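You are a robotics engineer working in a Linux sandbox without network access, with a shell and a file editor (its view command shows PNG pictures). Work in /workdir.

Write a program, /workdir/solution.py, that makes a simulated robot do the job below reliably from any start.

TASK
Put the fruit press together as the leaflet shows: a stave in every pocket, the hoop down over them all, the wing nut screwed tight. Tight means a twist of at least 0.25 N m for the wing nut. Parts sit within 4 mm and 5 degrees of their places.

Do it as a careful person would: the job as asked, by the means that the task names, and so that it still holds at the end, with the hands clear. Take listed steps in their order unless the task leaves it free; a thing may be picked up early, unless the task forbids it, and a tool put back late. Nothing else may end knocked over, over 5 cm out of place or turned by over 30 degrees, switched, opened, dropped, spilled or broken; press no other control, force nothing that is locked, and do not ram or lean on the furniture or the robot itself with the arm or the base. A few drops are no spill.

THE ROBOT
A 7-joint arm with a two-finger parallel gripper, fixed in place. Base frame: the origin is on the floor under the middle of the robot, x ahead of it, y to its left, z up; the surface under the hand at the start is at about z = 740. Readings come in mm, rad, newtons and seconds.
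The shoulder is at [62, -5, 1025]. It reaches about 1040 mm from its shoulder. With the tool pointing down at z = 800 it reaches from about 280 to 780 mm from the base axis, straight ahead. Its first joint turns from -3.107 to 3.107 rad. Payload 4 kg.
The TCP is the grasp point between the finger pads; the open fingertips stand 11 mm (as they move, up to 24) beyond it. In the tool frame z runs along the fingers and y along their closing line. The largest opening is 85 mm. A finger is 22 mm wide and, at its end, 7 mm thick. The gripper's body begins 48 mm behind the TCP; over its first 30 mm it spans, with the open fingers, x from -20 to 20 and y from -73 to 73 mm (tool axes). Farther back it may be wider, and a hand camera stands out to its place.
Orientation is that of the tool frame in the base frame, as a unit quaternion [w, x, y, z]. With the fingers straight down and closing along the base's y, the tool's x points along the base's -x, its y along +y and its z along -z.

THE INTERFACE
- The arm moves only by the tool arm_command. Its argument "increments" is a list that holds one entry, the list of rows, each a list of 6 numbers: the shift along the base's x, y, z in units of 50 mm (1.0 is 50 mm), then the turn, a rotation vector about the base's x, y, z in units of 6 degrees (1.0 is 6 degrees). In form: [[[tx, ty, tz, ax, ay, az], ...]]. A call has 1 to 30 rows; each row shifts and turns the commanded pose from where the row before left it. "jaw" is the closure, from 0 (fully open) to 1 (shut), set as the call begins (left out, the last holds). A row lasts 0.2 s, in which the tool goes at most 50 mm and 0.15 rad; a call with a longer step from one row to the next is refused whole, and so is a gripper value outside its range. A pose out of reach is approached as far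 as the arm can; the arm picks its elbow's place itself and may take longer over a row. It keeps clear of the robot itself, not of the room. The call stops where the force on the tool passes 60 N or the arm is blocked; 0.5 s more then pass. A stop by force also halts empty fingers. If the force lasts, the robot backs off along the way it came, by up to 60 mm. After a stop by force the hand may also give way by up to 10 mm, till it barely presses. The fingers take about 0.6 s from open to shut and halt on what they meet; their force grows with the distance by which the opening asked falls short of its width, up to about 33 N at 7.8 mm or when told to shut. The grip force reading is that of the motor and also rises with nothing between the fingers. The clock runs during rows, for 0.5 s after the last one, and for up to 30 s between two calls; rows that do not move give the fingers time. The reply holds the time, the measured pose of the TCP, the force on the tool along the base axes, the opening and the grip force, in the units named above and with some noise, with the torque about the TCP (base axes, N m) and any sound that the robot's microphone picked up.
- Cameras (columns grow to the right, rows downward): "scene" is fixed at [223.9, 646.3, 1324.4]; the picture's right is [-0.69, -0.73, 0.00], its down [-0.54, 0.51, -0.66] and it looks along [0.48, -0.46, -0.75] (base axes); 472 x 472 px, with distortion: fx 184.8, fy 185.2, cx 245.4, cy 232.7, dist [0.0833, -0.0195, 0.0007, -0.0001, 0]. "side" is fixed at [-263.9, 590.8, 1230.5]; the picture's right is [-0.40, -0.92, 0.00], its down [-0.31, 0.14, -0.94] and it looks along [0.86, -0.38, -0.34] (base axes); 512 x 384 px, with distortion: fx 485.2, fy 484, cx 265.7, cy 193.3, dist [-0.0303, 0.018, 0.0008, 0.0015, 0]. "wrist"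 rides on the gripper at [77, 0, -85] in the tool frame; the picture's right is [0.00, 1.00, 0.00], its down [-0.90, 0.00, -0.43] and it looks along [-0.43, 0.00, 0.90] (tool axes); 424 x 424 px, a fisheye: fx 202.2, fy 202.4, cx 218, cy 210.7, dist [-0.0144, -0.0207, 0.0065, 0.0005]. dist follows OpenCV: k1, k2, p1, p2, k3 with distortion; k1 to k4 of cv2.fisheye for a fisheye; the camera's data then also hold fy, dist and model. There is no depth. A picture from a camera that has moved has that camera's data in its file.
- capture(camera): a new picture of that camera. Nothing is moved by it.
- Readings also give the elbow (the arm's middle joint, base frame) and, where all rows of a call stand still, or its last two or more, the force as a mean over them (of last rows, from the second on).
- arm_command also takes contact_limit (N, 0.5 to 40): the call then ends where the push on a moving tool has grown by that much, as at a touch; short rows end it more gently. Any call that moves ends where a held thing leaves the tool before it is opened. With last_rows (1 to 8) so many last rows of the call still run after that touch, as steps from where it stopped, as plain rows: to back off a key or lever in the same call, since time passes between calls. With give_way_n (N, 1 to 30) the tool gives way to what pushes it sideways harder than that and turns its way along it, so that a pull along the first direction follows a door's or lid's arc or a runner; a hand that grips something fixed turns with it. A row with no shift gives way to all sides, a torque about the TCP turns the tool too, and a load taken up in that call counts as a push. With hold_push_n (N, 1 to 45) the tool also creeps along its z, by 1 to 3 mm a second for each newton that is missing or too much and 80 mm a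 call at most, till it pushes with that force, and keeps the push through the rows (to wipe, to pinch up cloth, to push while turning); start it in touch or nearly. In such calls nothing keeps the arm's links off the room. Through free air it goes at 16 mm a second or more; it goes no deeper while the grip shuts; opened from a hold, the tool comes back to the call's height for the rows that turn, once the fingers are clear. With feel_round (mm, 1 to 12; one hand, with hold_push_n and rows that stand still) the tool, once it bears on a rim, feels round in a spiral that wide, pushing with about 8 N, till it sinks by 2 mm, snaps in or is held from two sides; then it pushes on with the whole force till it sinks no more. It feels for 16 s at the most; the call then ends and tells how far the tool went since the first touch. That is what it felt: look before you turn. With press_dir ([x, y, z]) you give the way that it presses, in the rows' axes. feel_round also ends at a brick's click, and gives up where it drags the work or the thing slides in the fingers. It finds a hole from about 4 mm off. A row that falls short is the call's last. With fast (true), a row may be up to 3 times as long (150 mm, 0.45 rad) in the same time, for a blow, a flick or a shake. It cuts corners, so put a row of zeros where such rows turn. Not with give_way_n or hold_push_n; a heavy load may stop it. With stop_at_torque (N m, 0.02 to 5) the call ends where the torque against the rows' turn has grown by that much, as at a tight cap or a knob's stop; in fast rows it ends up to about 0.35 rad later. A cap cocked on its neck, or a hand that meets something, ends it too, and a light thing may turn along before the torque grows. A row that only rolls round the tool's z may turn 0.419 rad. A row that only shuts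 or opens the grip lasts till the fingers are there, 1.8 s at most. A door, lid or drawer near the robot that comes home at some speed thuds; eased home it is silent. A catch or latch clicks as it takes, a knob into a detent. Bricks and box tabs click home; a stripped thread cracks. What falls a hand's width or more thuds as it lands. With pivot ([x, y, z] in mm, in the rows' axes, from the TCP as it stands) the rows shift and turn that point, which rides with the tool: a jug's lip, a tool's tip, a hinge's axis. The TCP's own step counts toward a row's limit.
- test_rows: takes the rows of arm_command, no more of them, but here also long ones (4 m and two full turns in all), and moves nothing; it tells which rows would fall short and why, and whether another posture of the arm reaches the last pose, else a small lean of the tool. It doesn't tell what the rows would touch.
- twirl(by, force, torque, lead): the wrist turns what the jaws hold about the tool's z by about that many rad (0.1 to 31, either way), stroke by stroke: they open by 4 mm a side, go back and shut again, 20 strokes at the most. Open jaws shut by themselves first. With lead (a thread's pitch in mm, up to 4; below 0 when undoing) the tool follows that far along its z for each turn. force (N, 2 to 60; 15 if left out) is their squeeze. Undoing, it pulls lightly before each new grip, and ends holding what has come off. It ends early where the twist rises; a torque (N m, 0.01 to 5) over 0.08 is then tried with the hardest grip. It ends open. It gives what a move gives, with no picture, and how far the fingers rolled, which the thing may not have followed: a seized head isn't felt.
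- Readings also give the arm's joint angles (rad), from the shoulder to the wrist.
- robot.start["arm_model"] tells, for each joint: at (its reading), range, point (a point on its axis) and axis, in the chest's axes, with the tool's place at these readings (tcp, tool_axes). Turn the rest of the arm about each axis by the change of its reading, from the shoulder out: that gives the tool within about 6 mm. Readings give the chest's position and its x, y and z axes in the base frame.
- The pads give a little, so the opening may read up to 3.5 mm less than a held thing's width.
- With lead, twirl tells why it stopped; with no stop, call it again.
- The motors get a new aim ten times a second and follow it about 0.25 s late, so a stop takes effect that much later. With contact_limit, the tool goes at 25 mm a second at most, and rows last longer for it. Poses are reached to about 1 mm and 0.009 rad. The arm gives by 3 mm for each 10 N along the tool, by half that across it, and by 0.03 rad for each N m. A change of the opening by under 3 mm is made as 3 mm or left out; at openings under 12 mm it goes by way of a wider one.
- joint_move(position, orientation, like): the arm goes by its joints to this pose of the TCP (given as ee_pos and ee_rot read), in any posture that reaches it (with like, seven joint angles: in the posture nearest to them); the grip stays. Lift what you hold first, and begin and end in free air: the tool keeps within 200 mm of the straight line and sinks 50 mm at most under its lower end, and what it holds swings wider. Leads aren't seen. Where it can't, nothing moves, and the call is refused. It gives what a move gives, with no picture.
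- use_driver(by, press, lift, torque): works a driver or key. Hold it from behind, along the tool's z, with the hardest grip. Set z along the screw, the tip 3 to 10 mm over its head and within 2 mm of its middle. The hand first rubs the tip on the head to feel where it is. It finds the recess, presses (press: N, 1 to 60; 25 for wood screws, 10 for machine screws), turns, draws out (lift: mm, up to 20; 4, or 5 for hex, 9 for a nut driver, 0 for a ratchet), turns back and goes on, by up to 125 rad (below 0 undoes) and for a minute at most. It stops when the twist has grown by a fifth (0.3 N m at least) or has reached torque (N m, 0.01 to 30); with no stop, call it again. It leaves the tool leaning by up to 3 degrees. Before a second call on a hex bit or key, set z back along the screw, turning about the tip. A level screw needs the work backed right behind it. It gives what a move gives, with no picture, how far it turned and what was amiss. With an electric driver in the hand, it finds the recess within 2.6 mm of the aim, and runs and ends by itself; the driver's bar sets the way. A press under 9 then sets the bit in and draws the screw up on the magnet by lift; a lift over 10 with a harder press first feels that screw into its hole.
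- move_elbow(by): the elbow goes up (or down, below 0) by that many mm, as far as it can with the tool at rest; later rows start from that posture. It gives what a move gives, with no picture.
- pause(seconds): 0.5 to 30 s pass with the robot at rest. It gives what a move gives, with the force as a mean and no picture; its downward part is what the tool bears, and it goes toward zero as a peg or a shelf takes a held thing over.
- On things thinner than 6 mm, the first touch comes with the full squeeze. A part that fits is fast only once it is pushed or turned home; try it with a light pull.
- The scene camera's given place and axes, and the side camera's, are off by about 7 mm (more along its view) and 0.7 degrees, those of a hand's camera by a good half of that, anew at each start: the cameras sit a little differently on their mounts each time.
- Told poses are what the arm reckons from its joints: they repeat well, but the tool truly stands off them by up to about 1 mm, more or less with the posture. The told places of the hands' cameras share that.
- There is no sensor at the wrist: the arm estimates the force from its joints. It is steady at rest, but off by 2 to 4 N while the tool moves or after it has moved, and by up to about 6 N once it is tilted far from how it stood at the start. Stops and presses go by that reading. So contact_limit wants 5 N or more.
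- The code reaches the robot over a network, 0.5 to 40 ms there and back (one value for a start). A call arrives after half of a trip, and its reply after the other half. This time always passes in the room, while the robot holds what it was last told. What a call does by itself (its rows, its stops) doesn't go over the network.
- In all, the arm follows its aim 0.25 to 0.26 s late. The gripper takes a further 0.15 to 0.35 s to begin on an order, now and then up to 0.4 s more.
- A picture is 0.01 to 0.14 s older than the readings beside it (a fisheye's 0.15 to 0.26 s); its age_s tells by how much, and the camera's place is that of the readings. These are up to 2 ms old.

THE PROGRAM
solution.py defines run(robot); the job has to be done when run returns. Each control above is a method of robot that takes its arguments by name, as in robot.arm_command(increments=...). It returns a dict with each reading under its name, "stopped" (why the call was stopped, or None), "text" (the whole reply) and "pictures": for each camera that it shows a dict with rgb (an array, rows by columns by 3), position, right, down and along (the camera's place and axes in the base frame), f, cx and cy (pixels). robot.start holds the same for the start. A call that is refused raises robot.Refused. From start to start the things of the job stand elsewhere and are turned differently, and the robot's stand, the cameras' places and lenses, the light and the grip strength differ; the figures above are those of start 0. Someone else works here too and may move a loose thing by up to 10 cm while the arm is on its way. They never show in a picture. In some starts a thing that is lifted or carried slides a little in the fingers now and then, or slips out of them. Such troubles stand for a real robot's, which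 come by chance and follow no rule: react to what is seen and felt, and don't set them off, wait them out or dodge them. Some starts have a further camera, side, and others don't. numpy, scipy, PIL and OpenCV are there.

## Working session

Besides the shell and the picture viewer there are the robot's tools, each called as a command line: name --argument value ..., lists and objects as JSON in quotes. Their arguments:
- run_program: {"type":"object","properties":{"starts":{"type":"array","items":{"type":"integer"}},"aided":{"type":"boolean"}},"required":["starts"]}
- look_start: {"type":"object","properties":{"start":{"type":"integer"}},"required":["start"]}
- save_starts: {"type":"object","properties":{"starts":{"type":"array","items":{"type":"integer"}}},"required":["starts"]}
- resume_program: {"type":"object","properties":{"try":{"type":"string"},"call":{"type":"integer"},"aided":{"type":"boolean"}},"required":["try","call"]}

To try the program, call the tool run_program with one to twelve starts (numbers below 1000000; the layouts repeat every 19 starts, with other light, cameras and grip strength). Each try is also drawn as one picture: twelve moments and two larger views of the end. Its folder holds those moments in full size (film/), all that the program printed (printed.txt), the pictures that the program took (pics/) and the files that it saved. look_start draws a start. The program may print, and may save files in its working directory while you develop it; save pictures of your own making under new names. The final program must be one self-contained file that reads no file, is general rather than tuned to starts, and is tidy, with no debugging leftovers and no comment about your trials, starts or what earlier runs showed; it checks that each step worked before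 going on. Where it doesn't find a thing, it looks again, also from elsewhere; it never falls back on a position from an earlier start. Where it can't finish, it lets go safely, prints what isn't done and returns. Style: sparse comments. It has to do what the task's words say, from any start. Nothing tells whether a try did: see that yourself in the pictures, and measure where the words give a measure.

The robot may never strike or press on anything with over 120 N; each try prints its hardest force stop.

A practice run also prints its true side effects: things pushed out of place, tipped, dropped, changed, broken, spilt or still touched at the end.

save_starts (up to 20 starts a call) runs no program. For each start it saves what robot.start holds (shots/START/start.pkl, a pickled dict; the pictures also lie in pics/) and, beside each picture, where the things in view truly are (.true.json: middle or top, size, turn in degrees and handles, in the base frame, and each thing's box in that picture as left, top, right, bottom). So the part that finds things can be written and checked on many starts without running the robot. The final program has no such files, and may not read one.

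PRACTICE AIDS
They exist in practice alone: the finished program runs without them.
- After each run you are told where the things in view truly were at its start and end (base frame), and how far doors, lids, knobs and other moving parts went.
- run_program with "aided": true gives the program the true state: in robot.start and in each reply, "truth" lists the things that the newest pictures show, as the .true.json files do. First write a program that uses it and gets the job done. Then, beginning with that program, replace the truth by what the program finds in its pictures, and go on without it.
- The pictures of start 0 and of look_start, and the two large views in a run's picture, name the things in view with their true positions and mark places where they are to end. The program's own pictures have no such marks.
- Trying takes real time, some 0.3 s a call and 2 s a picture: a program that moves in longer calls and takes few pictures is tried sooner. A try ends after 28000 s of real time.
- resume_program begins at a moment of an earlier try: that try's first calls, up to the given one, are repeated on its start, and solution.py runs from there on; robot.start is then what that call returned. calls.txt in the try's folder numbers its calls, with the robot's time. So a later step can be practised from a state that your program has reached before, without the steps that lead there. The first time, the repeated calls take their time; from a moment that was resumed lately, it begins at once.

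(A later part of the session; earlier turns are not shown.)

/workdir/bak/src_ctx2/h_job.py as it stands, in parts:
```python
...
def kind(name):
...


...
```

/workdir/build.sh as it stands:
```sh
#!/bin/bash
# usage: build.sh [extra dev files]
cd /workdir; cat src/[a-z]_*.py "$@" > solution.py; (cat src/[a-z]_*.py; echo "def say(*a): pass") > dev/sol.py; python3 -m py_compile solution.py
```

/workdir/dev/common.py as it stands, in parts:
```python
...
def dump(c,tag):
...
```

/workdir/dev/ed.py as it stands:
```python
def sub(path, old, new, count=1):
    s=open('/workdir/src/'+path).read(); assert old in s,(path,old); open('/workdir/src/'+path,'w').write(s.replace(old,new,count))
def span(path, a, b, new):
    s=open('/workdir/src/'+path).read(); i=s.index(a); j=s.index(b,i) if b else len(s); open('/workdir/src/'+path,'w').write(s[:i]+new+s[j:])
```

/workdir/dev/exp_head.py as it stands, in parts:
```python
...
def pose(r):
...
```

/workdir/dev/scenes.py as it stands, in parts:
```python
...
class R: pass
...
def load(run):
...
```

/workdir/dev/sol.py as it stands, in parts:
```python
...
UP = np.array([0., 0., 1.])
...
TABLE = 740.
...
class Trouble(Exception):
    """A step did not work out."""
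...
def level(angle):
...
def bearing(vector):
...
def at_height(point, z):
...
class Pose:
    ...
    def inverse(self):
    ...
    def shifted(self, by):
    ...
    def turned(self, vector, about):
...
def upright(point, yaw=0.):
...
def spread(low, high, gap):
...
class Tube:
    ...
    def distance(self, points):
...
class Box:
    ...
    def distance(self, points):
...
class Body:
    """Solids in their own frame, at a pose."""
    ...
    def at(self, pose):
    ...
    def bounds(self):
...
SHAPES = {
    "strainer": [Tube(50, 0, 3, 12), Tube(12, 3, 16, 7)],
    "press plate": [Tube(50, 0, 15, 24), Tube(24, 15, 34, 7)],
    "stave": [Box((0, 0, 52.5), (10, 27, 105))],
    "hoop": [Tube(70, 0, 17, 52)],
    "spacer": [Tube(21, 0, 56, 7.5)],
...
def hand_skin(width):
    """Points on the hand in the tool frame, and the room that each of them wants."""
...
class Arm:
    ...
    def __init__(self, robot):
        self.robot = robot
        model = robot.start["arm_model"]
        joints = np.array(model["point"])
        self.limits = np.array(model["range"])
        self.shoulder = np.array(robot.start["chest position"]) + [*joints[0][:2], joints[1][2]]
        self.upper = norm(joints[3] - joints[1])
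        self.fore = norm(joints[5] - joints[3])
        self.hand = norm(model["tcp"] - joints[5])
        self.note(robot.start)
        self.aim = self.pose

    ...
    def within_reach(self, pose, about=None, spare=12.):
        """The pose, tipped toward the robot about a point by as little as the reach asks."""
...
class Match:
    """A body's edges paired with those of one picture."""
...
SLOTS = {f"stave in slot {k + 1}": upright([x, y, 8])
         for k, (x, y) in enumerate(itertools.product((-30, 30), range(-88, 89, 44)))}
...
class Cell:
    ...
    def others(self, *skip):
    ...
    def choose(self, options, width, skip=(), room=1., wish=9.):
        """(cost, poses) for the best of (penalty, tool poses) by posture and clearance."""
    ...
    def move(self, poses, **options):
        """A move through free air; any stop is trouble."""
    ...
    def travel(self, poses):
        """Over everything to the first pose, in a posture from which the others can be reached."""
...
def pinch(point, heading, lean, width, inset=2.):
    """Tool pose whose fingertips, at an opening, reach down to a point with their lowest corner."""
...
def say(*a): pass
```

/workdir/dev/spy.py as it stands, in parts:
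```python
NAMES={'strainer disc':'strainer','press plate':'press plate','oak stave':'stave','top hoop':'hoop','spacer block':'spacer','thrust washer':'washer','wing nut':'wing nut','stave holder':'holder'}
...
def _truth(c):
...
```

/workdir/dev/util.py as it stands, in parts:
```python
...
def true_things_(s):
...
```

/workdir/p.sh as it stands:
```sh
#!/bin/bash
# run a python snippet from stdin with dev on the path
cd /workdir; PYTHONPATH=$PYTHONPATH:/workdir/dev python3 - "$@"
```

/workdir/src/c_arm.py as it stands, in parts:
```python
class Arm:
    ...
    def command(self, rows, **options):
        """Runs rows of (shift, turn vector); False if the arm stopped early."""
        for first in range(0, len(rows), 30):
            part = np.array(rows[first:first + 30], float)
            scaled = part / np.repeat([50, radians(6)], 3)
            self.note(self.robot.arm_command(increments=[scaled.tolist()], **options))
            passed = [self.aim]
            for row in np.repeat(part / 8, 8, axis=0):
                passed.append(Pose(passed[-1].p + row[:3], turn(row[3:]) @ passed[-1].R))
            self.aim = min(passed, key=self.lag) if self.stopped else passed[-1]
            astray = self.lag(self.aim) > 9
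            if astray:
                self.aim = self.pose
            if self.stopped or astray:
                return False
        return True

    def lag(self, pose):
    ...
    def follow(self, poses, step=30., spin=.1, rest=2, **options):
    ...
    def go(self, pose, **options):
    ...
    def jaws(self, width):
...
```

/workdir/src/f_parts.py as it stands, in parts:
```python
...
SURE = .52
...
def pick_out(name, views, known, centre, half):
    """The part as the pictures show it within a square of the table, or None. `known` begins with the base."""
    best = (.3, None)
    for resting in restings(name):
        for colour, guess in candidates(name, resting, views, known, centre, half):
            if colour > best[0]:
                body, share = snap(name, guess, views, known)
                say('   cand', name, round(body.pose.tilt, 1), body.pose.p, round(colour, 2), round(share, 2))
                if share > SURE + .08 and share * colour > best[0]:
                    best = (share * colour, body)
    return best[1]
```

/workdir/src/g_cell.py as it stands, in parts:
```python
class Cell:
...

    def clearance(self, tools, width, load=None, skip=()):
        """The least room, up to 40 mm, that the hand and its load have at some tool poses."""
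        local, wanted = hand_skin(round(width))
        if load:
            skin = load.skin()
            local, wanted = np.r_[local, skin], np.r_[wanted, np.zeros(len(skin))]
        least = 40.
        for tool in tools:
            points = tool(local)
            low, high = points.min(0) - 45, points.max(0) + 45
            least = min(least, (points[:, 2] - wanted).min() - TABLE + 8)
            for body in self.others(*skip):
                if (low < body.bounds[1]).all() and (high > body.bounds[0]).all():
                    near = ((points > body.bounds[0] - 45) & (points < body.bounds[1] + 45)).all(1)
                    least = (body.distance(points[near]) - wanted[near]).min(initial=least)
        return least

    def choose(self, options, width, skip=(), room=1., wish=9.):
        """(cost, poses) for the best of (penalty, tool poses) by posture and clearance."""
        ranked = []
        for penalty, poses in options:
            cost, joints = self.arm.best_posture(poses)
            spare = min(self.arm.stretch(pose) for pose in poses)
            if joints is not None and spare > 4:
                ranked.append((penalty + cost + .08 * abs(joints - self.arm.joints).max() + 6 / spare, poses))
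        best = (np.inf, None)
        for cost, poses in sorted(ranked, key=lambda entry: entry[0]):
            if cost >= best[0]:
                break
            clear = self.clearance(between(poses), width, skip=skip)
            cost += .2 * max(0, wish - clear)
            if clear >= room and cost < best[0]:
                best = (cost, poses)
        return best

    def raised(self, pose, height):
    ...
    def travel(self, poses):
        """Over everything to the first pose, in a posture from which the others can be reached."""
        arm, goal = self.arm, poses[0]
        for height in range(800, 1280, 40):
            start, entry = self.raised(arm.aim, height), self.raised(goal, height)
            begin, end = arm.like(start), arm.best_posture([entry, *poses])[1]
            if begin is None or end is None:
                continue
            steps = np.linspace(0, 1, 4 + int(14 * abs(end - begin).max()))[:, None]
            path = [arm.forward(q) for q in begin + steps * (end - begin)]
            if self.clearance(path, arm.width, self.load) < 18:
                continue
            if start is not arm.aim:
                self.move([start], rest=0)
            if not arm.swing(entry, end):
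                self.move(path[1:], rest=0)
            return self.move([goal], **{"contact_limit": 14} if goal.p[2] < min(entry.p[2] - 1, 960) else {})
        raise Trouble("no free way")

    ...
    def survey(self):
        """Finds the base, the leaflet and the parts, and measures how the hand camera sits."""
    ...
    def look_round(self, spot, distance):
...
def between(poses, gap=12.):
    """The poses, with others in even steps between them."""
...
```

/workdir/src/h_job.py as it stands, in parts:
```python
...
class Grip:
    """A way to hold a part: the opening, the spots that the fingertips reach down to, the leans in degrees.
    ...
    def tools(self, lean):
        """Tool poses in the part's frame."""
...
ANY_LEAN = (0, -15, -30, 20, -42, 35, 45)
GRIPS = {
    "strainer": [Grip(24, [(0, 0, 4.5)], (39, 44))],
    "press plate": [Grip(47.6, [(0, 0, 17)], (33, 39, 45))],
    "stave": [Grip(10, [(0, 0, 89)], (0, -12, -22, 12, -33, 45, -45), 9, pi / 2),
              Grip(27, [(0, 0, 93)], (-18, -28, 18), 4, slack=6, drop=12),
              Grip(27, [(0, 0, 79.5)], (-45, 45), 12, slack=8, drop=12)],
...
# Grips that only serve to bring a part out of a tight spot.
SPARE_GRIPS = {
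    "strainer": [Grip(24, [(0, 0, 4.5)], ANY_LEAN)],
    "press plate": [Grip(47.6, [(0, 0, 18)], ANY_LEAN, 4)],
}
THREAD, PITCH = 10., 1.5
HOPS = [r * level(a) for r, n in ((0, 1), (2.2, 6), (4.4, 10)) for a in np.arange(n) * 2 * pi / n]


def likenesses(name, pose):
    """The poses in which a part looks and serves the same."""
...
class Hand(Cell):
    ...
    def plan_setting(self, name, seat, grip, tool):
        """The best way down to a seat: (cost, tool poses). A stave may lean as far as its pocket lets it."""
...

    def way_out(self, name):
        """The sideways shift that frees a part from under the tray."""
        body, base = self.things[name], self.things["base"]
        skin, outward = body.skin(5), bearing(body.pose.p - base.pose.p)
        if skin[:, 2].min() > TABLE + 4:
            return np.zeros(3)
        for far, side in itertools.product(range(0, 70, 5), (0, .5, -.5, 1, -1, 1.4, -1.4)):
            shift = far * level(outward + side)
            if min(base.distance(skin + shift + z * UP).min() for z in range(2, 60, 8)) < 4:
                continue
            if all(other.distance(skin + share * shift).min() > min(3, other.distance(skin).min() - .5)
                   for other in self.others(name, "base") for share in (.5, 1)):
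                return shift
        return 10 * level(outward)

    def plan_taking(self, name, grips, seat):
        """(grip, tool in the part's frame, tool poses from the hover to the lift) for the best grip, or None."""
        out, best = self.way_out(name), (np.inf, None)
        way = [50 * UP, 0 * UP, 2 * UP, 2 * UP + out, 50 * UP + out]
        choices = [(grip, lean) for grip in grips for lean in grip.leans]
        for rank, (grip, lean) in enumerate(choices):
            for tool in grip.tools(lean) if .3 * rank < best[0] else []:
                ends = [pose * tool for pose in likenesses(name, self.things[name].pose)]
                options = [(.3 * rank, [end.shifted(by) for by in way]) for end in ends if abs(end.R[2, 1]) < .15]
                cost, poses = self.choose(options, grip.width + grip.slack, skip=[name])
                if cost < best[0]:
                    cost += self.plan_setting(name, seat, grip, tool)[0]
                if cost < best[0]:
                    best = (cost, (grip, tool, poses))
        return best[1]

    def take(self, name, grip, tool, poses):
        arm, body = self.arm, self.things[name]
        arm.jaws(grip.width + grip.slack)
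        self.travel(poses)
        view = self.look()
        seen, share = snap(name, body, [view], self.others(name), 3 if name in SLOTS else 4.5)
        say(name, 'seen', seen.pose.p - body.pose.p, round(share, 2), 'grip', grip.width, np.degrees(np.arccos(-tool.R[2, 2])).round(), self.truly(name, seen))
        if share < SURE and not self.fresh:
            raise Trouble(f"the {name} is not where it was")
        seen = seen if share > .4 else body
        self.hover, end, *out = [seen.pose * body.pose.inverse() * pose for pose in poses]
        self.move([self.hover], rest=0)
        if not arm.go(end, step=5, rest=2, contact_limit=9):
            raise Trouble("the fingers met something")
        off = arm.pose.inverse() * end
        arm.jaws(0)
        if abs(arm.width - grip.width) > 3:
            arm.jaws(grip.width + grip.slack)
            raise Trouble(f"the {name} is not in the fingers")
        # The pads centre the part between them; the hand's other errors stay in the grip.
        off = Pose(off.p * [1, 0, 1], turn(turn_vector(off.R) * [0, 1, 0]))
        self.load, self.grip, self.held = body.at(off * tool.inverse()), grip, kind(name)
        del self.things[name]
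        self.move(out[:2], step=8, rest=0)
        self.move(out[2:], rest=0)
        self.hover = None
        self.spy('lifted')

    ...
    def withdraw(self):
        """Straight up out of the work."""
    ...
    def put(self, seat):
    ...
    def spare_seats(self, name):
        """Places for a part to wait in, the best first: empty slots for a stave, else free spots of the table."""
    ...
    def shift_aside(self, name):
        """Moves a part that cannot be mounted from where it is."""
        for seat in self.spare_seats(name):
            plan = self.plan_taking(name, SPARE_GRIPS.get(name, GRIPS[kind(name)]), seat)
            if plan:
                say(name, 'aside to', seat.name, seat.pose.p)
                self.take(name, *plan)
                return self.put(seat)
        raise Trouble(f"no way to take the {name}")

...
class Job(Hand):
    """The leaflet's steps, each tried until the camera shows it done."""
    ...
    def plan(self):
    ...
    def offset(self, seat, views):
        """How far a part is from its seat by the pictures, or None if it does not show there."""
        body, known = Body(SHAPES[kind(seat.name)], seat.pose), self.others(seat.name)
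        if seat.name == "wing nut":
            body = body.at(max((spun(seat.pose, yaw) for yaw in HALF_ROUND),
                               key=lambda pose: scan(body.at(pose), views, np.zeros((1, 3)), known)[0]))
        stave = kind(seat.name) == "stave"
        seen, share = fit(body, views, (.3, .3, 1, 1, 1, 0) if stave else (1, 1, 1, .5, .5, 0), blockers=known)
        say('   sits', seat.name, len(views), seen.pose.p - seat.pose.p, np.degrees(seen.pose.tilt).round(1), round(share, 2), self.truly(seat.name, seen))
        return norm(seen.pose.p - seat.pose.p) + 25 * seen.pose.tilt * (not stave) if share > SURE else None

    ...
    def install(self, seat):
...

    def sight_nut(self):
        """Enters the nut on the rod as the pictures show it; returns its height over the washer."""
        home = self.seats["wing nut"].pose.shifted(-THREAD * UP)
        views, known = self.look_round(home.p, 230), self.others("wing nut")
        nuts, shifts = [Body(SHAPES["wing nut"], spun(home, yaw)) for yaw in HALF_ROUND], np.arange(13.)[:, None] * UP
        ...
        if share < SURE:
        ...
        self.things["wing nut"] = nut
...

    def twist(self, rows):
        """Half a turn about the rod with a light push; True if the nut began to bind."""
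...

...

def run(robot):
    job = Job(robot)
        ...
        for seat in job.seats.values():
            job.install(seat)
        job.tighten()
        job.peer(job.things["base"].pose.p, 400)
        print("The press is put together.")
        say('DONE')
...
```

```bash
cd /workdir && ./p.sh <<'E'
from ed import *
sub('c_arm.py','''            astray = self.lag(self.aim) > 9
            if astray:
''','''            astray = self.lag(self.aim) > 9
            if astray or "now the measured one" in (self.stopped or ""):
''')
span('h_job.py','    def twist','def run(','''    def twist(self, angle, step):
        """Turns the nut with a light push; True if it began to bind."""
        arm, rod = self.arm, self.things["base"].pose.p
        poses = [arm.aim.turned(-part * UP, rod) for part in spread(0, angle, step)[1:]]
        return not arm.follow(poses, spin=.14, rest=0, hold_push_n=4, stop_at_torque=.5)

    def nip(self):
        """Turns on in small steps, the fingers against the wings; True once the twist is ample."""
        for _ in range(45):
            say('tight?', np.degrees(self.arm.pose.yaw).round(1), self.arm.reply["moment"], self.arm.width, self.arm.stopped)
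            self.arm.command([np.r_[0, 0, 0, 0, 0, -.009]] + [np.zeros(6)] * 3)
            if self.arm.reply["moment"][2] > .8:
                return True
        return False

    def screw(self, left):
        """Half turns until the nut is tight; between them the hand goes back over the wings."""
        arm, home = self.arm, self.seats["wing nut"].pose.p - THREAD * UP

        def tool(heading, height):
            return pinch(home + (height + 5) * UP, heading, 0, 30)

        def alike(heading):
            return end + .3 + (heading - end - .3) % pi

        end = bearing(home - arm.shoulder) + pi / 2
        heading = alike(self.things["wing nut"].pose.yaw - .4)
        arm.jaws(44)
        self.travel([tool(heading, left + 30), *(tool(angle, 0) for angle in np.linspace(heading, end - .4, 5))])
        for _ in range(24):
            self.hover = arm.aim
            if not arm.go(tool(heading, left), step=8, rest=1, contact_limit=9):
                raise Trouble("the fingers met the wings")
            arm.jaws(0)
            if abs(arm.width - 30) > 2.5:
                raise Trouble("the wing nut is not in the fingers")
            if self.twist(heading - end, .13 if left > 2.5 else .04) and self.nip():
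                return
            now = heading - (heading + .1 - bearing(-arm.aim.R[:, 0])) % (2 * pi) + .1
            heading, left = alike(now), max(left - PITCH * (heading - now) / (2 * pi), 0)
            say('stroke', round(left, 1), arm.pose.p, arm.reply["joint angles"][6], arm.reply["moment"], arm.width)
            arm.jaws(44)
            self.move([tool(angle, left + 30) for angle in np.linspace(now, heading, 4)], spin=.14)
            arm.aim = Pose(at_height(arm.aim.p, arm.pose.p[2]), arm.aim.R)
        raise Trouble("the wing nut does not bind")

    def tighten(self):
        arm = self.arm
        for attempt in range(4):
            try:
                self.screw(self.sight_nut())
                twist = arm.reply["moment"][2]
                arm.jaws(44)
                twist -= arm.reply["moment"][2]
                self.withdraw()
                say('twist', twist, arm.reply["moment"])
                if twist > .5 and self.sight_nut() < 2.5:
                    return
            except Trouble as trouble:
                print(f"wing nut: {trouble}")
                say('TROUBLE', trouble)
                arm.jaws(44)
                self.withdraw()
        raise Trouble("the wing nut is not tight")


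''')
span('h_job.py','    def way_out','    def take','''    def way_out(self, name):
        """The sideways shift that frees a part from under the tray."""
        body, base = self.things[name], self.things["base"]
        skin, outward = body.skin(5), bearing(body.pose.p - base.pose.p)
        if skin[:, 2].min() > TABLE + 4:
            return np.zeros(3)
        for room, far, side in itertools.product((12, 3), range(0, 70, 5), (0, .5, -.5, 1, -1, 1.4, -1.4)):
            shift = far * level(outward + side)
            if min(base.distance(skin + shift + z * UP).min() for z in range(2, 60, 8)) < room:
                continue
            if all(other.distance(skin + share * shift).min() > min(3, other.distance(skin).min() - .5)
                   for other in self.others(name, "base") for share in (.5, 1)):
                return shift
        return 10 * level(outward)

    def plan_taking(self, name, grips, seat):
        """(grip, tool in the part's frame, tool poses from the hover to the lift) for the best grip, or None."""
        out, best = self.way_out(name), (np.inf, None)
        way = [0 * UP, 2 * UP, 2 * UP + out, 50 * UP + out]
        choices = [(grip, lean) for grip in grips for lean in grip.leans]
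        for rank, (grip, lean) in enumerate(choices):
            for tool in grip.tools(lean) if .3 * rank < best[0] else []:
                options = []
                for end in (pose * tool for pose in likenesses(name, self.things[name].pose)):
                    if abs(end.R[2, 1]) < .15 and end.R[2, 2] < -.4:
                        options.append((.3 * rank, [end.shifted(by) for by in (50 * UP, *way)]))
                    if -.95 < end.R[2, 2] < -.4:
                        options.append((.3 * rank + .5, [end.shifted(by) for by in (-55 * end.R[:, 2], *way)]))
                cost, poses = self.choose(options, grip.width + grip.slack, skip=[name])
                if cost < best[0]:
                    cost += self.plan_setting(name, seat, grip, tool)[0]
                if cost < best[0]:
                    best = (cost, (grip, tool, poses))
        return best[1]

''')
span('h_job.py','SPARE_GRIPS = {','THREAD, PITCH','''SPARE_GRIPS = {
    "strainer": [Grip(24, [(x, 0, 4.5) for x in (0, -4, 4)], ANY_LEAN, slack=8)],
    "press plate": [Grip(47.6, [(x, 0, 18) for x in (0, -5, 5)], ANY_LEAN, 4, slack=8)],
    "spacer": [Grip(41.6, [(x, 0, 40) for x in (0, -5, 5)], ANY_LEAN, 5, slack=8)],
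    "washer": [Grip(31.4, [(x, 0, 2.5) for x in (0, -5, 5)], ANY_LEAN, slack=8)],
}
''')
sub('h_job.py','''SPARE_GRIPS.get(name, GRIPS[kind(name)]), seat)''','''SPARE_GRIPS.get(name, GRIPS[kind(name)]), seat)''')
E
./build.sh; cat > dev/mc.py <<'E'
from scenes import *
import time
def advance(c,upto):
    racked=[k for k in SLOTS]
    for seat in c.seats.values():
        if seat.name==upto: return
        k=racked.pop() if kind(seat.name)=='stave' else seat.name
        c.things[seat.name]=c.things.pop(k).at(seat.pose)
def status(c,name):
    if c.plan_taking(name,GRIPS[name],c.seats[name]): return 'ok'
    if any(c.plan_taking(name,SPARE_GRIPS.get(name,GRIPS[name]),q) for q in c.spare_seats(name)[:1]): return 'aside'
    return 'NONE'
if __name__=='__main__':
    rng=np.random.default_rng(int(sys.argv[1]))
    for it in range(int(sys.argv[2])):
        s=rng.integers(16); name=rng.choice(['strainer','press plate','hoop','spacer','washer','wing nut']); c=load(int(s)); c.things['spacer']=true_things_(s)['spacer']; b=c.things['base'].pose
        while True:
            r=rng.uniform(0,35)+{'strainer':135,'press plate':143,'hoop':155,'spacer':116,'washer':104,'wing nut':112}[name]; a=rng.uniform(-2.3,2.3)
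            body=Body(SHAPES[name],upright(b([r*cos(a),r*sin(a),-52]),rng.uniform(0,pi))); sk=body.skin(4)
            if min(o.distance(sk).min() for o in c.others(name))>.3: break
        c.things[name]=body; t0=time.time()
        early=status(c,name) if name not in('strainer','press plate') else '-'; advance(c,name); late=status(c,name)
        print(s,name,round(r),round(np.degrees(a)),'dist',round(norm((body.pose.p-c.arm.shoulder)[:2])),early,late,round(time.time()-t0),flush=True)
E
cd dev; (timeout 500 python3 mc.py 1 60 > /tmp/a.txt & timeout 500 python3 mc.py 2 60 > /tmp/b.txt; wait); cat /tmp/a.txt /tmp/b.txt | wc -l;  cat /tmp/a.txt /tmp/b.txt | grep "NONE\|aside" | sort -k2
```

```text
120
7 hoop 189 -11 dist 396 NONE ok 34
7 hoop 190 -6 dist 395 NONE ok 33
0 press plate 145 127 dist 753 - aside 3
3 spacer 118 -118 dist 648 aside ok 43
6 strainer 140 112 dist 750 - aside 4
0 strainer 143 104 dist 718 - aside 3
6 strainer 154 112 dist 761 - aside 3
3 washer 106 126 dist 717 NONE NONE 50
6 washer 107 -8 dist 549 NONE NONE 89
13 washer 107 116 dist 557 aside ok 42
4 washer 112 23 dist 444 NONE aside 89
6 wing nut 119 -64 dist 581 NONE NONE 8
```

```bash
cd /workdir && ./p.sh <<'E'
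from ed import *
span('g_cell.py','    def clearance','    def choose','''    def clearance(self, tools, width, needed, load=None, skip=()):
        """The least room, up to 40 mm, of the hand and its load at some tool poses; it stops below `needed`."""
        local, wanted = hand_skin(round(width))
        if load:
            skin = load.skin()
            local, wanted = np.r_[local, skin], np.r_[wanted, np.zeros(len(skin))]
        least = 40.
        for tool in sorted(tools, key=lambda tool: tool.p[2]):
            points = tool(local)
            low, high = points.min(0) - 45, points.max(0) + 45
            least = min(least, (points[:, 2] - wanted).min() - TABLE + 8)
            for body in self.others(*skip):
                if least >= needed and (low < body.bounds[1]).all() and (high > body.bounds[0]).all():
                    near = ((points > body.bounds[0] - 45) & (points < body.bounds[1] + 45)).all(1)
                    least = (body.distance(points[near]) - wanted[near]).min(initial=least)
            if least < needed:
                break
        return least

''')
sub('g_cell.py','self.clearance(between(poses), width, skip=skip)','self.clearance(between(poses), width, room, skip=skip)')
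sub('g_cell.py','self.clearance(path, arm.width, self.load) < 18','self.clearance(path, arm.width, 18, self.load) < 18')
sub('h_job.py','''    def sight_nut''','''    def look_ahead(self):
        """Moves aside the parts that the staves and the hoop would put out of reach."""
        for name in ("hoop", "spacer", "washer", "wing nut"):
            now, earlier = self.things, itertools.takewhile(lambda seat: seat.name != name, self.seats.values())
            self.things = {key: body for key, body in now.items() if key not in SLOTS}
            self.things.update({seat.name: Body(SHAPES[kind(seat.name)], seat.pose) for seat in earlier})
            trapped = name in now and not self.plan_taking(name, GRIPS[name], self.seats[name])
            self.things = now
            if trapped:
                self.shift_aside(name)

    def sight_nut''')
sub('h_job.py','''            job.install(seat)
''','''            job.install(seat)
            if seat.name == "press plate":
                job.look_ahead()
''')
sub('f_parts.py','''                if share > SURE + .08 and share * colour > best[0]:''','''                in_sight = max(Match(view, body, 1, known).share for view in views) > .55
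                if in_sight and share > SURE + .08 and share * colour > best[0]:''')
E
cat > dev/drop.py <<'E'

# ---- development only: let go of parts on the way, to see how they come to rest
def _let_fall(c, seat, rng):
    arm=c.arm; poses=c.plan_setting(c.held,seat,c.grip,c.load.pose.inverse())[1]
    u=rng.uniform(); src=arm.aim; top=poses[0].p[2]+rng.uniform(10,60)
    if u<.35:
        p=src.shifted((rng.uniform(-35,top-src.p[2]))*UP); tag='source'
        c.move([p if p.p[2]<src.p[2] else c.raised(src,p.p[2])])
    elif u<.7:
        a,b=c.raised(src,top),c.raised(poses[0],top); P=between([a,b]); k=rng.integers(len(P)); tag='between'
        c.travel([c.arm.within_reach(Pose(P[k].p,(a if k<len(P)/2 else b).R))])
    else:
        c.travel(poses); c.move([c.raised(poses[0],poses[0].p[2]+rng.uniform(0,60))]); tag='seat'
    foot=c.foot(); arm.jaws(arm.width+4); c.robot.pause(seconds=2.)
    say('DROPPED',c.held,tag,foot)
    return foot
def run(robot):
    job=Job(robot); rng=np.random.default_rng(int(abs(robot.start['pictures']['scene']['position'][0])*1000))
    job.survey(); job.plan(); job.last_holder=None
    seats=list(job.seats.values()); drops=set(2+rng.choice(10,3,replace=False))|{13+rng.integers(3)}|({12} if rng.uniform()<.4 else set())
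    first=rng.integers(5)
    if first<2: drops={first}|set(2+rng.choice(10,2,replace=False))
    out=[]
    for k,seat in enumerate(seats):
        if k>max(drops): break
        try:
            if k in drops:
                name=kind(seat.name)
                if name=='stave': name=max((s for s in SLOTS if s in job.things),key=lambda s:norm(job.things[s].pose.p-job.arm.shoulder))
                job.take(name,*job.plan_taking(name,GRIPS[kind(name)],seat))
                foot=_let_fall(job,seat,rng); job.load=None
                job.move([job.raised(job.arm.aim,max(job.arm.aim.p[2],980))]); job.arm.jaws(85); n0=_N[0]
                job.look_round(at_height(foot,TABLE+30),300)
                say('   rest',[(t['name'],t['centre'],t['tilt'],t['yaw']) for t in _truth(job) if t['tilt']>3 or (NAMES.get(t['name'])==job.held!='stave')])
                out.append((job.held,foot,n0,_N[0],{k:(v.pose.p,v.pose.R) for k,v in job.things.items()},(job.mount.p,job.mount.R)))
                import pickle; pickle.dump(out,open('drops.pkl','wb'))
                if k<2: continue
            else:
                name=kind(seat.name)
                if name=='stave': name=max((s for s in SLOTS if s in job.things),key=lambda s:norm(job.things[s].pose.p-job.arm.shoulder))
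                if k<2: job.install(seat)
                elif first<2 and k>11: break
                else:
                    job.take(name,*job.plan_taking(name,GRIPS[kind(name)],seat)); job.put(seat)
            if k==1: job.look_ahead()
        except (Trouble,TypeError) as e:
            say('TROUBLE',seat.name,e); job.load=None; job.withdraw()
E
./build.sh dev/spy.py dev/drop.py dev/record.py; ./p.sh <<'E'
from mc import *
for s in (10,15):
    c=load(s); c.things['spacer']=true_things_(s)['spacer']; advance(c,list(c.seats)[2]); t0=time.time()
    c.take=lambda n,*p: print('take',n,p[0],np.degrees(np.arccos(-p[1].R[2,2]))); c.put=lambda q: print('put',q.name,q.pose.p)
    c.look_ahead(); print(s,time.time()-t0)
E
```

```text
10 1.3941357135772705
take spacer Grip(width=41.6, spots=[(0, 0, 40), (-5, 0, 40), (5, 0, 40)], leans=(0, -15, -30, 20, -42, 35, 45), inset=5, heading=0.0, slack=8, drop=0.0) 14.999999999999996
put spacer [ 386.18 -484.43  739.31]
15 2.1976654529571533
```

run_program --starts '[16,17,18,20,21,24,27,29]' --aided true

```text
start 16: the program ran to its end; ended at 633 s after 349 calls; force stops 0; side effects: none; picture: runs/016_start16/film.png
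truly, at the start (base frame, mm): oak stave middle [252.0, 474.0, 800.0], turned -50.0 degrees; oak stave middle [281.0, 440.0, 800.0], turned -50.0 degrees; oak stave middle [309.0, 407.0, 800.0], turned -50.0 degrees; oak stave middle [337.0, 373.0, 800.0], turned -50.0 degrees; oak stave middle [366.0, 339.0, 800.0], turned -50.0 degrees; oak stave middle [298.0, 512.0, 800.0], turned -50.0 degrees; oak stave middle [326.0, 479.0, 800.0], turned -50.0 degrees; oak stave middle [355.0, 445.0, 800.0], turned -50.0 degrees; oak stave middle [383.0, 411.0, 800.0], turned -50.0 degrees; oak stave middle [411.0, 378.0, 800.0], turned -50.0 degrees; strainer disc middle [446.0, 164.0, 748.0], turned 98.0 degrees; press plate middle [614.0, -76.0, 757.0], turned -60.0 degrees; spacer block middle [475.0, 432.0, 768.0], turned -16.0 degrees; top hoop middle [784.0, 18.0, 748.0], turned -12.0 degrees; wing nut middle [306.0, 295.0, 753.0], turned 146.0 degrees; stave holder middle [332.0, 426.0, 755.0], turned -50.0 degrees
truly, at the end (base frame, mm): oak stave middle [490.0, 317.0, 823.0], turned -135.0 degrees; oak stave middle [540.0, 219.0, 823.0], turned -171.0 degrees; oak stave middle [473.0, 285.0, 823.0], turned -99.0 degrees; oak stave middle [337.0, 372.0, 801.0], turned -50.0 degrees; oak stave middle [479.0, 249.0, 823.0], turned -63.0 degrees; oak stave middle [581.0, 302.0, 823.0], turned -63.0 degrees; oak stave middle [326.0, 478.0, 800.0], turned -50.0 degrees; oak stave middle [355.0, 445.0, 800.0], turned -49.0 degrees; oak stave middle [521.0, 334.0, 823.0], turned 9.0 degrees; oak stave middle [571.0, 235.0, 823.0], turned 45.0 degrees; strainer disc middle [530.0, 275.0, 800.0], turned 140.0 degrees; press plate middle [531.0, 275.0, 825.0], turned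 -13.0 degrees; spacer block middle [451.0, 406.0, 774.0], turned -24.0 degrees; top hoop middle [530.0, 275.0, 870.0], turned 32.0 degrees; wing nut middle [306.0, 295.0, 753.0], turned 146.0 degrees; stave holder middle [331.0, 425.0, 755.0], turned -50.0 degrees
press plate: the arm stopped: stopped in row 2: the held thing left the tool; the commanded pose is now the measured one
calls 349 real 485 s cpu 38 s

start 17: the program ran to its end; ended at 554 s after 295 calls; force stops 0; side effects: none; picture: runs/016_start17/film.png
truly, at the start (base frame, mm): oak stave middle [379.0, 460.0, 800.0], turned -10.0 degrees; oak stave middle [422.0, 452.0, 800.0], turned -10.0 degrees; oak stave middle [465.0, 444.0, 800.0], turned -10.0 degrees; oak stave middle [509.0, 437.0, 800.0], turned -10.0 degrees; oak stave middle [552.0, 429.0, 800.0], turned -10.0 degrees; oak stave middle [389.0, 519.0, 800.0], turned -10.0 degrees; oak stave middle [432.0, 511.0, 800.0], turned -10.0 degrees; oak stave middle [476.0, 504.0, 800.0], turned -10.0 degrees; oak stave middle [519.0, 496.0, 800.0], turned -10.0 degrees; oak stave middle [562.0, 488.0, 800.0], turned -10.0 degrees; strainer disc middle [635.0, 99.0, 748.0], turned -117.0 degrees; press plate middle [758.0, 9.0, 757.0], turned -24.0 degrees; spacer block middle [524.0, 180.0, 768.0], turned -118.0 degrees; thrust washer middle [873.0, -75.0, 745.0], turned -3.0 degrees; top hoop middle [921.0, 89.0, 748.0], turned -152.0 degrees; wing nut middle [427.0, 296.0, 753.0], turned 142.0 degrees
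truly, at the end (base frame, mm): oak stave middle [379.0, 460.0, 800.0], turned -10.0 degrees; oak stave middle [492.0, 325.0, 745.0], turned 46.0 degrees; oak stave middle [579.0, 321.0, 823.0], turned -99.0 degrees; oak stave middle [595.0, 352.0, 823.0], turned 45.0 degrees; oak stave middle [627.0, 369.0, 823.0], turned -171.0 degrees; oak stave middle [645.0, 254.0, 823.0], turned 9.0 degrees; oak stave middle [465.0, 544.0, 745.0], turned -96.0 degrees; oak stave middle [693.0, 302.0, 823.0], turned 81.0 degrees; oak stave middle [662.0, 363.0, 823.0], turned -27.0 degrees; oak stave middle [688.0, 337.0, 823.0], turned 117.0 degrees; strainer disc middle [661.0, 177.0, 748.0], turned -81.0 degrees; press plate middle [637.0, 310.0, 809.0], turned 14.0 degrees; spacer block middle [524.0, 180.0, 768.0], turned -118.0 degrees; thrust washer middle [873.0, -75.0, 745.0], turned -3.0 degrees; top hoop middle [921.0, 89.0, 748.0], turned -152.0 degrees; wing nut middle [427.0, 296.0, 753.0], turned 142.0 degrees
press plate: the arm stopped: stopped in row 5: the held thing left the tool; the commanded pose is now the measured one
calls 295 real 426 s cpu 33 s

start 18: the program ran to its end; ended at 523 s after 280 calls; force stops 0; side effects: fp stave is still touched; picture: runs/016_start18/film.png
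truly, at the start (base frame, mm): oak stave middle [533.0, 391.0, 800.0], turned -64.0 degrees; oak stave middle [553.0, 352.0, 800.0], turned -64.0 degrees; oak stave middle [572.0, 312.0, 800.0], turned -64.0 degrees; oak stave middle [591.0, 273.0, 800.0], turned -64.0 degrees; oak stave middle [611.0, 233.0, 800.0], turned -64.0 degrees; oak stave middle [587.0, 418.0, 800.0], turned -64.0 degrees; oak stave middle [606.0, 378.0, 800.0], turned -64.0 degrees; oak stave middle [626.0, 339.0, 800.0], turned -64.0 degrees; oak stave middle [645.0, 299.0, 800.0], turned -64.0 degrees; oak stave middle [665.0, 260.0, 800.0], turned -64.0 degrees; strainer disc middle [428.0, 9.0, 748.0], turned 5.0 degrees; press plate middle [575.0, -63.0, 757.0], turned -121.0 degrees; spacer block middle [710.0, 58.0, 768.0], turned -41.0 degrees; thrust washer middle [382.0, 212.0, 745.0], turned -46.0 degrees; top hoop middle [753.0, -250.0, 748.0], turned 89.0 degrees; wing nut middle [447.0, 430.0, 753.0], turned -73.0 degrees
truly, at the end (base frame, mm): oak stave middle [570.0, 12.0, 823.0], turned 0.0 degrees; oak stave middle [536.0, 116.0, 823.0], turned -144.0 degrees; oak stave middle [572.0, 312.0, 800.0], turned -62.0 degrees; oak stave middle [533.0, 102.0, 928.0], turned -72.0 degrees; oak stave middle [515.0, 87.0, 823.0], turned -108.0 degrees; oak stave middle [625.0, 88.0, 823.0], turned -72.0 degrees; oak stave middle [625.0, 52.0, 823.0], turned -108.0 degrees; oak stave middle [604.0, 117.0, 823.0], turned -36.0 degrees; oak stave middle [570.0, 128.0, 823.0], turned 180.0 degrees; oak stave middle [604.0, 23.0, 823.0], turned 36.0 degrees; strainer disc middle [382.0, 10.0, 748.0], turned -129.0 degrees; press plate middle [570.0, 70.0, 809.0], turned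 -126.0 degrees; spacer block middle [710.0, 58.0, 768.0], turned -41.0 degrees; thrust washer middle [382.0, 212.0, 745.0], turned -46.0 degrees; top hoop middle [753.0, -250.0, 748.0], turned 89.0 degrees; wing nut middle [447.0, 430.0, 753.0], turned -73.0 degrees
calls 280 real 399 s cpu 33 s

start 20: the program ran to its end; ended at 566 s after 297 calls; force stops 0; side effects: fp hoop is still touched; picture: runs/016_start20/film.png
truly, at the start (base frame, mm): oak stave middle [460.0, 499.0, 800.0], turned -72.0 degrees; oak stave middle [474.0, 457.0, 800.0], turned -72.0 degrees; oak stave middle [487.0, 415.0, 800.0], turned -72.0 degrees; oak stave middle [501.0, 373.0, 800.0], turned -72.0 degrees; oak stave middle [514.0, 331.0, 800.0], turned -72.0 degrees; oak stave middle [517.0, 517.0, 800.0], turned -72.0 degrees; oak stave middle [531.0, 475.0, 800.0], turned -72.0 degrees; oak stave middle [544.0, 433.0, 800.0], turned -72.0 degrees; oak stave middle [558.0, 392.0, 800.0], turned -72.0 degrees; oak stave middle [571.0, 350.0, 800.0], turned -72.0 degrees; strainer disc middle [581.0, -10.0, 748.0], turned 130.0 degrees; press plate middle [809.0, -50.0, 757.0], turned -42.0 degrees; spacer block middle [530.0, 97.0, 768.0], turned -172.0 degrees; thrust washer middle [766.0, 138.0, 745.0], turned 79.0 degrees; top hoop middle [1009.0, 99.0, 748.0], turned 120.0 degrees; wing nut middle [429.0, 279.0, 753.0], turned 134.0 degrees
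truly, at the end (base frame, mm): oak stave middle [677.0, 200.0, 823.0], turned 45.0 degrees; oak stave middle [595.0, 282.0, 823.0], turned -135.0 degrees; oak stave middle [604.0, 192.0, 833.0], turned -27.0 degrees; oak stave middle [579.0, 249.0, 823.0], turned -99.0 degrees; oak stave middle [407.0, 360.0, 745.0], turned -90.0 degrees; oak stave middle [517.0, 517.0, 800.0], turned -71.0 degrees; oak stave middle [531.0, 475.0, 800.0], turned -73.0 degrees; oak stave middle [663.0, 292.0, 823.0], turned -27.0 degrees; oak stave middle [627.0, 298.0, 823.0], turned -171.0 degrees; oak stave middle [645.0, 183.0, 823.0], turned 9.0 degrees; strainer disc middle [637.0, 240.0, 800.0], turned 127.0 degrees; press plate middle [636.0, 241.0, 825.0], turned 3.0 degrees; spacer block middle [530.0, 97.0, 768.0], turned -172.0 degrees; top hoop middle [1002.0, 94.0, 828.0], turned 114.0 degrees; wing nut middle [429.0, 279.0, 753.0], turned 134.0 degrees; leaflet middle [764.0, 525.0, 873.0], turned -39.0 degrees
EXCEPTION ed(level_with, level_with.p[2] + 30)], step=20)
    ~~~~~~~~~^^^^^^^^^^^^^^^^^^^^^^^^^^^^^^^^^^^^^^^^^^^^^^^^^^^^^^^^^^^^^^^^^^^^^^
  File "solution.py", line 843, in move
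    raise Trouble(f"the arm stopped: {self.arm.stopped or 'it fell short'}")
<run_path>.Trouble: the arm stopped: it fell short

calls 297 real 430 s cpu 35 s

start 21: the program ran to its end; ended at 743 s after 393 calls; force stops 0; side effects: none; picture: runs/016_start21/film.png
truly, at the start (base frame, mm): oak stave middle [181.0, 512.0, 800.0], turned -65.0 degrees; oak stave middle [200.0, 472.0, 800.0], turned -65.0 degrees; oak stave middle [218.0, 433.0, 800.0], turned -65.0 degrees; oak stave middle [237.0, 393.0, 800.0], turned -65.0 degrees; oak stave middle [256.0, 353.0, 800.0], turned -65.0 degrees; oak stave middle [235.0, 538.0, 800.0], turned -65.0 degrees; oak stave middle [254.0, 498.0, 800.0], turned -65.0 degrees; oak stave middle [273.0, 458.0, 800.0], turned -65.0 degrees; oak stave middle [291.0, 418.0, 800.0], turned -65.0 degrees; oak stave middle [310.0, 379.0, 800.0], turned -65.0 degrees; strainer disc middle [522.0, 156.0, 748.0], turned -155.0 degrees; press plate middle [654.0, -94.0, 757.0], turned 18.0 degrees; spacer block middle [363.0, 280.0, 768.0], turned 106.0 degrees; thrust washer middle [646.0, 319.0, 745.0], turned -29.0 degrees; top hoop middle [822.0, 40.0, 748.0], turned 119.0 degrees; wing nut middle [345.0, 598.0, 753.0], turned 66.0 degrees
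truly, at the end (base frame, mm): oak stave middle [552.0, 302.0, 823.0], turned -99.0 degrees; oak stave middle [536.0, 271.0, 823.0], turned 45.0 degrees; oak stave middle [504.0, 254.0, 823.0], turned -171.0 degrees; oak stave middle [468.0, 260.0, 823.0], turned -27.0 degrees; oak stave middle [443.0, 285.0, 823.0], turned -63.0 degrees; oak stave middle [547.0, 338.0, 823.0], turned -63.0 degrees; oak stave middle [522.0, 363.0, 823.0], turned -27.0 degrees; oak stave middle [486.0, 369.0, 823.0], turned -171.0 degrees; oak stave middle [350.0, 395.0, 792.0], turned -65.0 degrees; oak stave middle [438.0, 320.0, 823.0], turned -99.0 degrees; strainer disc middle [494.0, 311.0, 800.0], turned -151.0 degrees; press plate middle [495.0, 310.0, 825.0], turned 63.0 degrees; spacer block middle [495.0, 312.0, 870.0], turned 116.0 degrees; thrust washer middle [495.0, 311.0, 903.0], turned -43.0 degrees; top hoop middle [493.0, 312.0, 870.0], turned 90.0 degrees; wing nut middle [495.0, 311.0, 931.0], turned 34.0 degrees
calls 393 real 549 s cpu 38 s

start 24: the program ran to its end; ended at 363 s after 193 calls; force stops 0; side effects: none; picture: runs/016_start24/film.png
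truly, at the start (base frame, mm): oak stave middle [305.0, 604.0, 800.0], turned -79.0 degrees; oak stave middle [313.0, 561.0, 800.0], turned -79.0 degrees; oak stave middle [322.0, 517.0, 800.0], turned -79.0 degrees; oak stave middle [330.0, 474.0, 800.0], turned -79.0 degrees; oak stave middle [339.0, 431.0, 800.0], turned -79.0 degrees; oak stave middle [364.0, 615.0, 800.0], turned -79.0 degrees; oak stave middle [372.0, 572.0, 800.0], turned -79.0 degrees; oak stave middle [381.0, 529.0, 800.0], turned -79.0 degrees; oak stave middle [389.0, 486.0, 800.0], turned -79.0 degrees; oak stave middle [397.0, 442.0, 800.0], turned -79.0 degrees; strainer disc middle [427.0, 155.0, 748.0], turned 145.0 degrees; press plate middle [675.0, -26.0, 757.0], turned 106.0 degrees; spacer block middle [647.0, 187.0, 768.0], turned -97.0 degrees; thrust washer middle [350.0, 214.0, 745.0], turned 73.0 degrees; top hoop middle [826.0, 124.0, 748.0], turned 71.0 degrees; wing nut middle [280.0, 291.0, 753.0], turned 148.0 degrees
truly, at the end (base frame, mm): oak stave middle [587.0, 267.0, 823.0], turned -99.0 degrees; oak stave middle [314.0, 561.0, 800.0], turned -77.0 degrees; oak stave middle [322.0, 517.0, 800.0], turned -79.0 degrees; oak stave middle [330.0, 474.0, 800.0], turned -79.0 degrees; oak stave middle [339.0, 431.0, 800.0], turned -79.0 degrees; oak stave middle [582.0, 303.0, 823.0], turned -63.0 degrees; oak stave middle [557.0, 328.0, 823.0], turned -27.0 degrees; oak stave middle [381.0, 529.0, 800.0], turned -79.0 degrees; oak stave middle [389.0, 486.0, 800.0], turned -79.0 degrees; oak stave middle [397.0, 442.0, 800.0], turned -79.0 degrees; strainer disc middle [531.0, 275.0, 800.0], turned 170.0 degrees; press plate middle [661.0, 1.0, 757.0], turned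 100.0 degrees; spacer block middle [647.0, 187.0, 768.0], turned -97.0 degrees; thrust washer middle [350.0, 214.0, 745.0], turned 73.0 degrees; top hoop middle [826.0, 124.0, 748.0], turned 71.0 degrees; wing nut middle [280.0, 291.0, 753.0], turned 148.0 degrees
calls 193 real 300 s cpu 31 s

start 27: the program ran to its end; ended at 644 s after 349 calls; force stops 0; side effects: none; picture: runs/016_start27/film.png
truly, at the start (base frame, mm): oak stave middle [497.0, 266.0, 800.0], turned -106.0 degrees; oak stave middle [485.0, 224.0, 800.0], turned -106.0 degrees; oak stave middle [473.0, 181.0, 800.0], turned -106.0 degrees; oak stave middle [462.0, 139.0, 800.0], turned -106.0 degrees; oak stave middle [450.0, 96.0, 800.0], turned -106.0 degrees; oak stave middle [555.0, 250.0, 800.0], turned -106.0 degrees; oak stave middle [543.0, 207.0, 800.0], turned -106.0 degrees; oak stave middle [531.0, 165.0, 800.0], turned -106.0 degrees; oak stave middle [519.0, 123.0, 800.0], turned -106.0 degrees; oak stave middle [507.0, 80.0, 800.0], turned -106.0 degrees; strainer disc middle [507.0, -118.0, 748.0], turned 80.0 degrees; press plate middle [454.0, -281.0, 757.0], turned 136.0 degrees; spacer block middle [704.0, -91.0, 768.0], turned -170.0 degrees; thrust washer middle [453.0, 7.0, 745.0], turned -123.0 degrees; top hoop middle [751.0, -259.0, 748.0], turned 148.0 degrees; wing nut middle [566.0, 461.0, 753.0], turned -108.0 degrees
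truly, at the end (base frame, mm): oak stave middle [655.0, 67.0, 823.0], turned -36.0 degrees; oak stave middle [620.0, 78.0, 823.0], turned -1.0 degrees; oak stave middle [473.0, 181.0, 800.0], turned -106.0 degrees; oak stave middle [565.0, 38.0, 823.0], turned -108.0 degrees; oak stave middle [450.0, 96.0, 800.0], turned -105.0 degrees; oak stave middle [675.0, 38.0, 823.0], turned -72.0 degrees; oak stave middle [675.0, 2.0, 823.0], turned -108.0 degrees; oak stave middle [654.0, -27.0, 823.0], turned -144.0 degrees; oak stave middle [620.0, -38.0, 823.0], turned -180.0 degrees; oak stave middle [586.0, 67.0, 823.0], turned -144.0 degrees; strainer disc middle [620.0, 19.0, 800.0], turned 57.0 degrees; press plate middle [620.0, 19.0, 825.0], turned 138.0 degrees; spacer block middle [619.0, 20.0, 870.0], turned -146.0 degrees; thrust washer middle [451.0, 6.0, 745.0], turned -136.0 degrees; top hoop middle [759.0, -338.0, 748.0], turned 148.0 degrees; wing nut middle [566.0, 461.0, 753.0], turned -108.0 degrees
calls 349 real 480 s cpu 36 s

start 29: the program ran to its end; ended at 652 s after 343 calls; force stops 0; side effects: none; picture: runs/016_start29/film.png
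truly, at the start (base frame, mm): oak stave middle [286.0, 580.0, 800.0], turned -60.0 degrees; oak stave middle [308.0, 542.0, 800.0], turned -60.0 degrees; oak stave middle [330.0, 504.0, 800.0], turned -60.0 degrees; oak stave middle [353.0, 466.0, 800.0], turned -60.0 degrees; oak stave middle [375.0, 428.0, 800.0], turned -60.0 degrees; oak stave middle [338.0, 610.0, 800.0], turned -60.0 degrees; oak stave middle [360.0, 572.0, 800.0], turned -60.0 degrees; oak stave middle [382.0, 534.0, 800.0], turned -60.0 degrees; oak stave middle [404.0, 496.0, 800.0], turned -60.0 degrees; oak stave middle [427.0, 458.0, 800.0], turned -60.0 degrees; strainer disc middle [640.0, 206.0, 748.0], turned 54.0 degrees; press plate middle [800.0, 45.0, 757.0], turned -113.0 degrees; spacer block middle [461.0, 309.0, 768.0], turned 148.0 degrees; thrust washer middle [539.0, 435.0, 745.0], turned 46.0 degrees; top hoop middle [922.0, 211.0, 748.0], turned -163.0 degrees; wing nut middle [481.0, 603.0, 753.0], turned 33.0 degrees
truly, at the end (base frame, mm): oak stave middle [592.0, 404.0, 823.0], turned 9.0 degrees; oak stave middle [560.0, 388.0, 823.0], turned -135.0 degrees; oak stave middle [327.0, 502.0, 801.0], turned -60.0 degrees; oak stave middle [353.0, 465.0, 800.0], turned -60.0 degrees; oak stave middle [549.0, 320.0, 823.0], turned -63.0 degrees; oak stave middle [653.0, 373.0, 823.0], turned -63.0 degrees; oak stave middle [627.0, 398.0, 823.0], turned 153.0 degrees; oak stave middle [658.0, 337.0, 823.0], turned -99.0 degrees; oak stave middle [642.0, 306.0, 823.0], turned 45.0 degrees; oak stave middle [610.0, 289.0, 823.0], turned -171.0 degrees; strainer disc middle [601.0, 346.0, 800.0], turned 51.0 degrees; press plate middle [601.0, 346.0, 825.0], turned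 -69.0 degrees; spacer block middle [445.0, 274.0, 761.0], turned 155.0 degrees; thrust washer middle [539.0, 435.0, 745.0], turned 46.0 degrees; top hoop middle [600.0, 348.0, 870.0], turned -105.0 degrees; wing nut middle [481.0, 603.0, 753.0], turned 33.0 degrees
calls 343 real 479 s cpu 36 s
```

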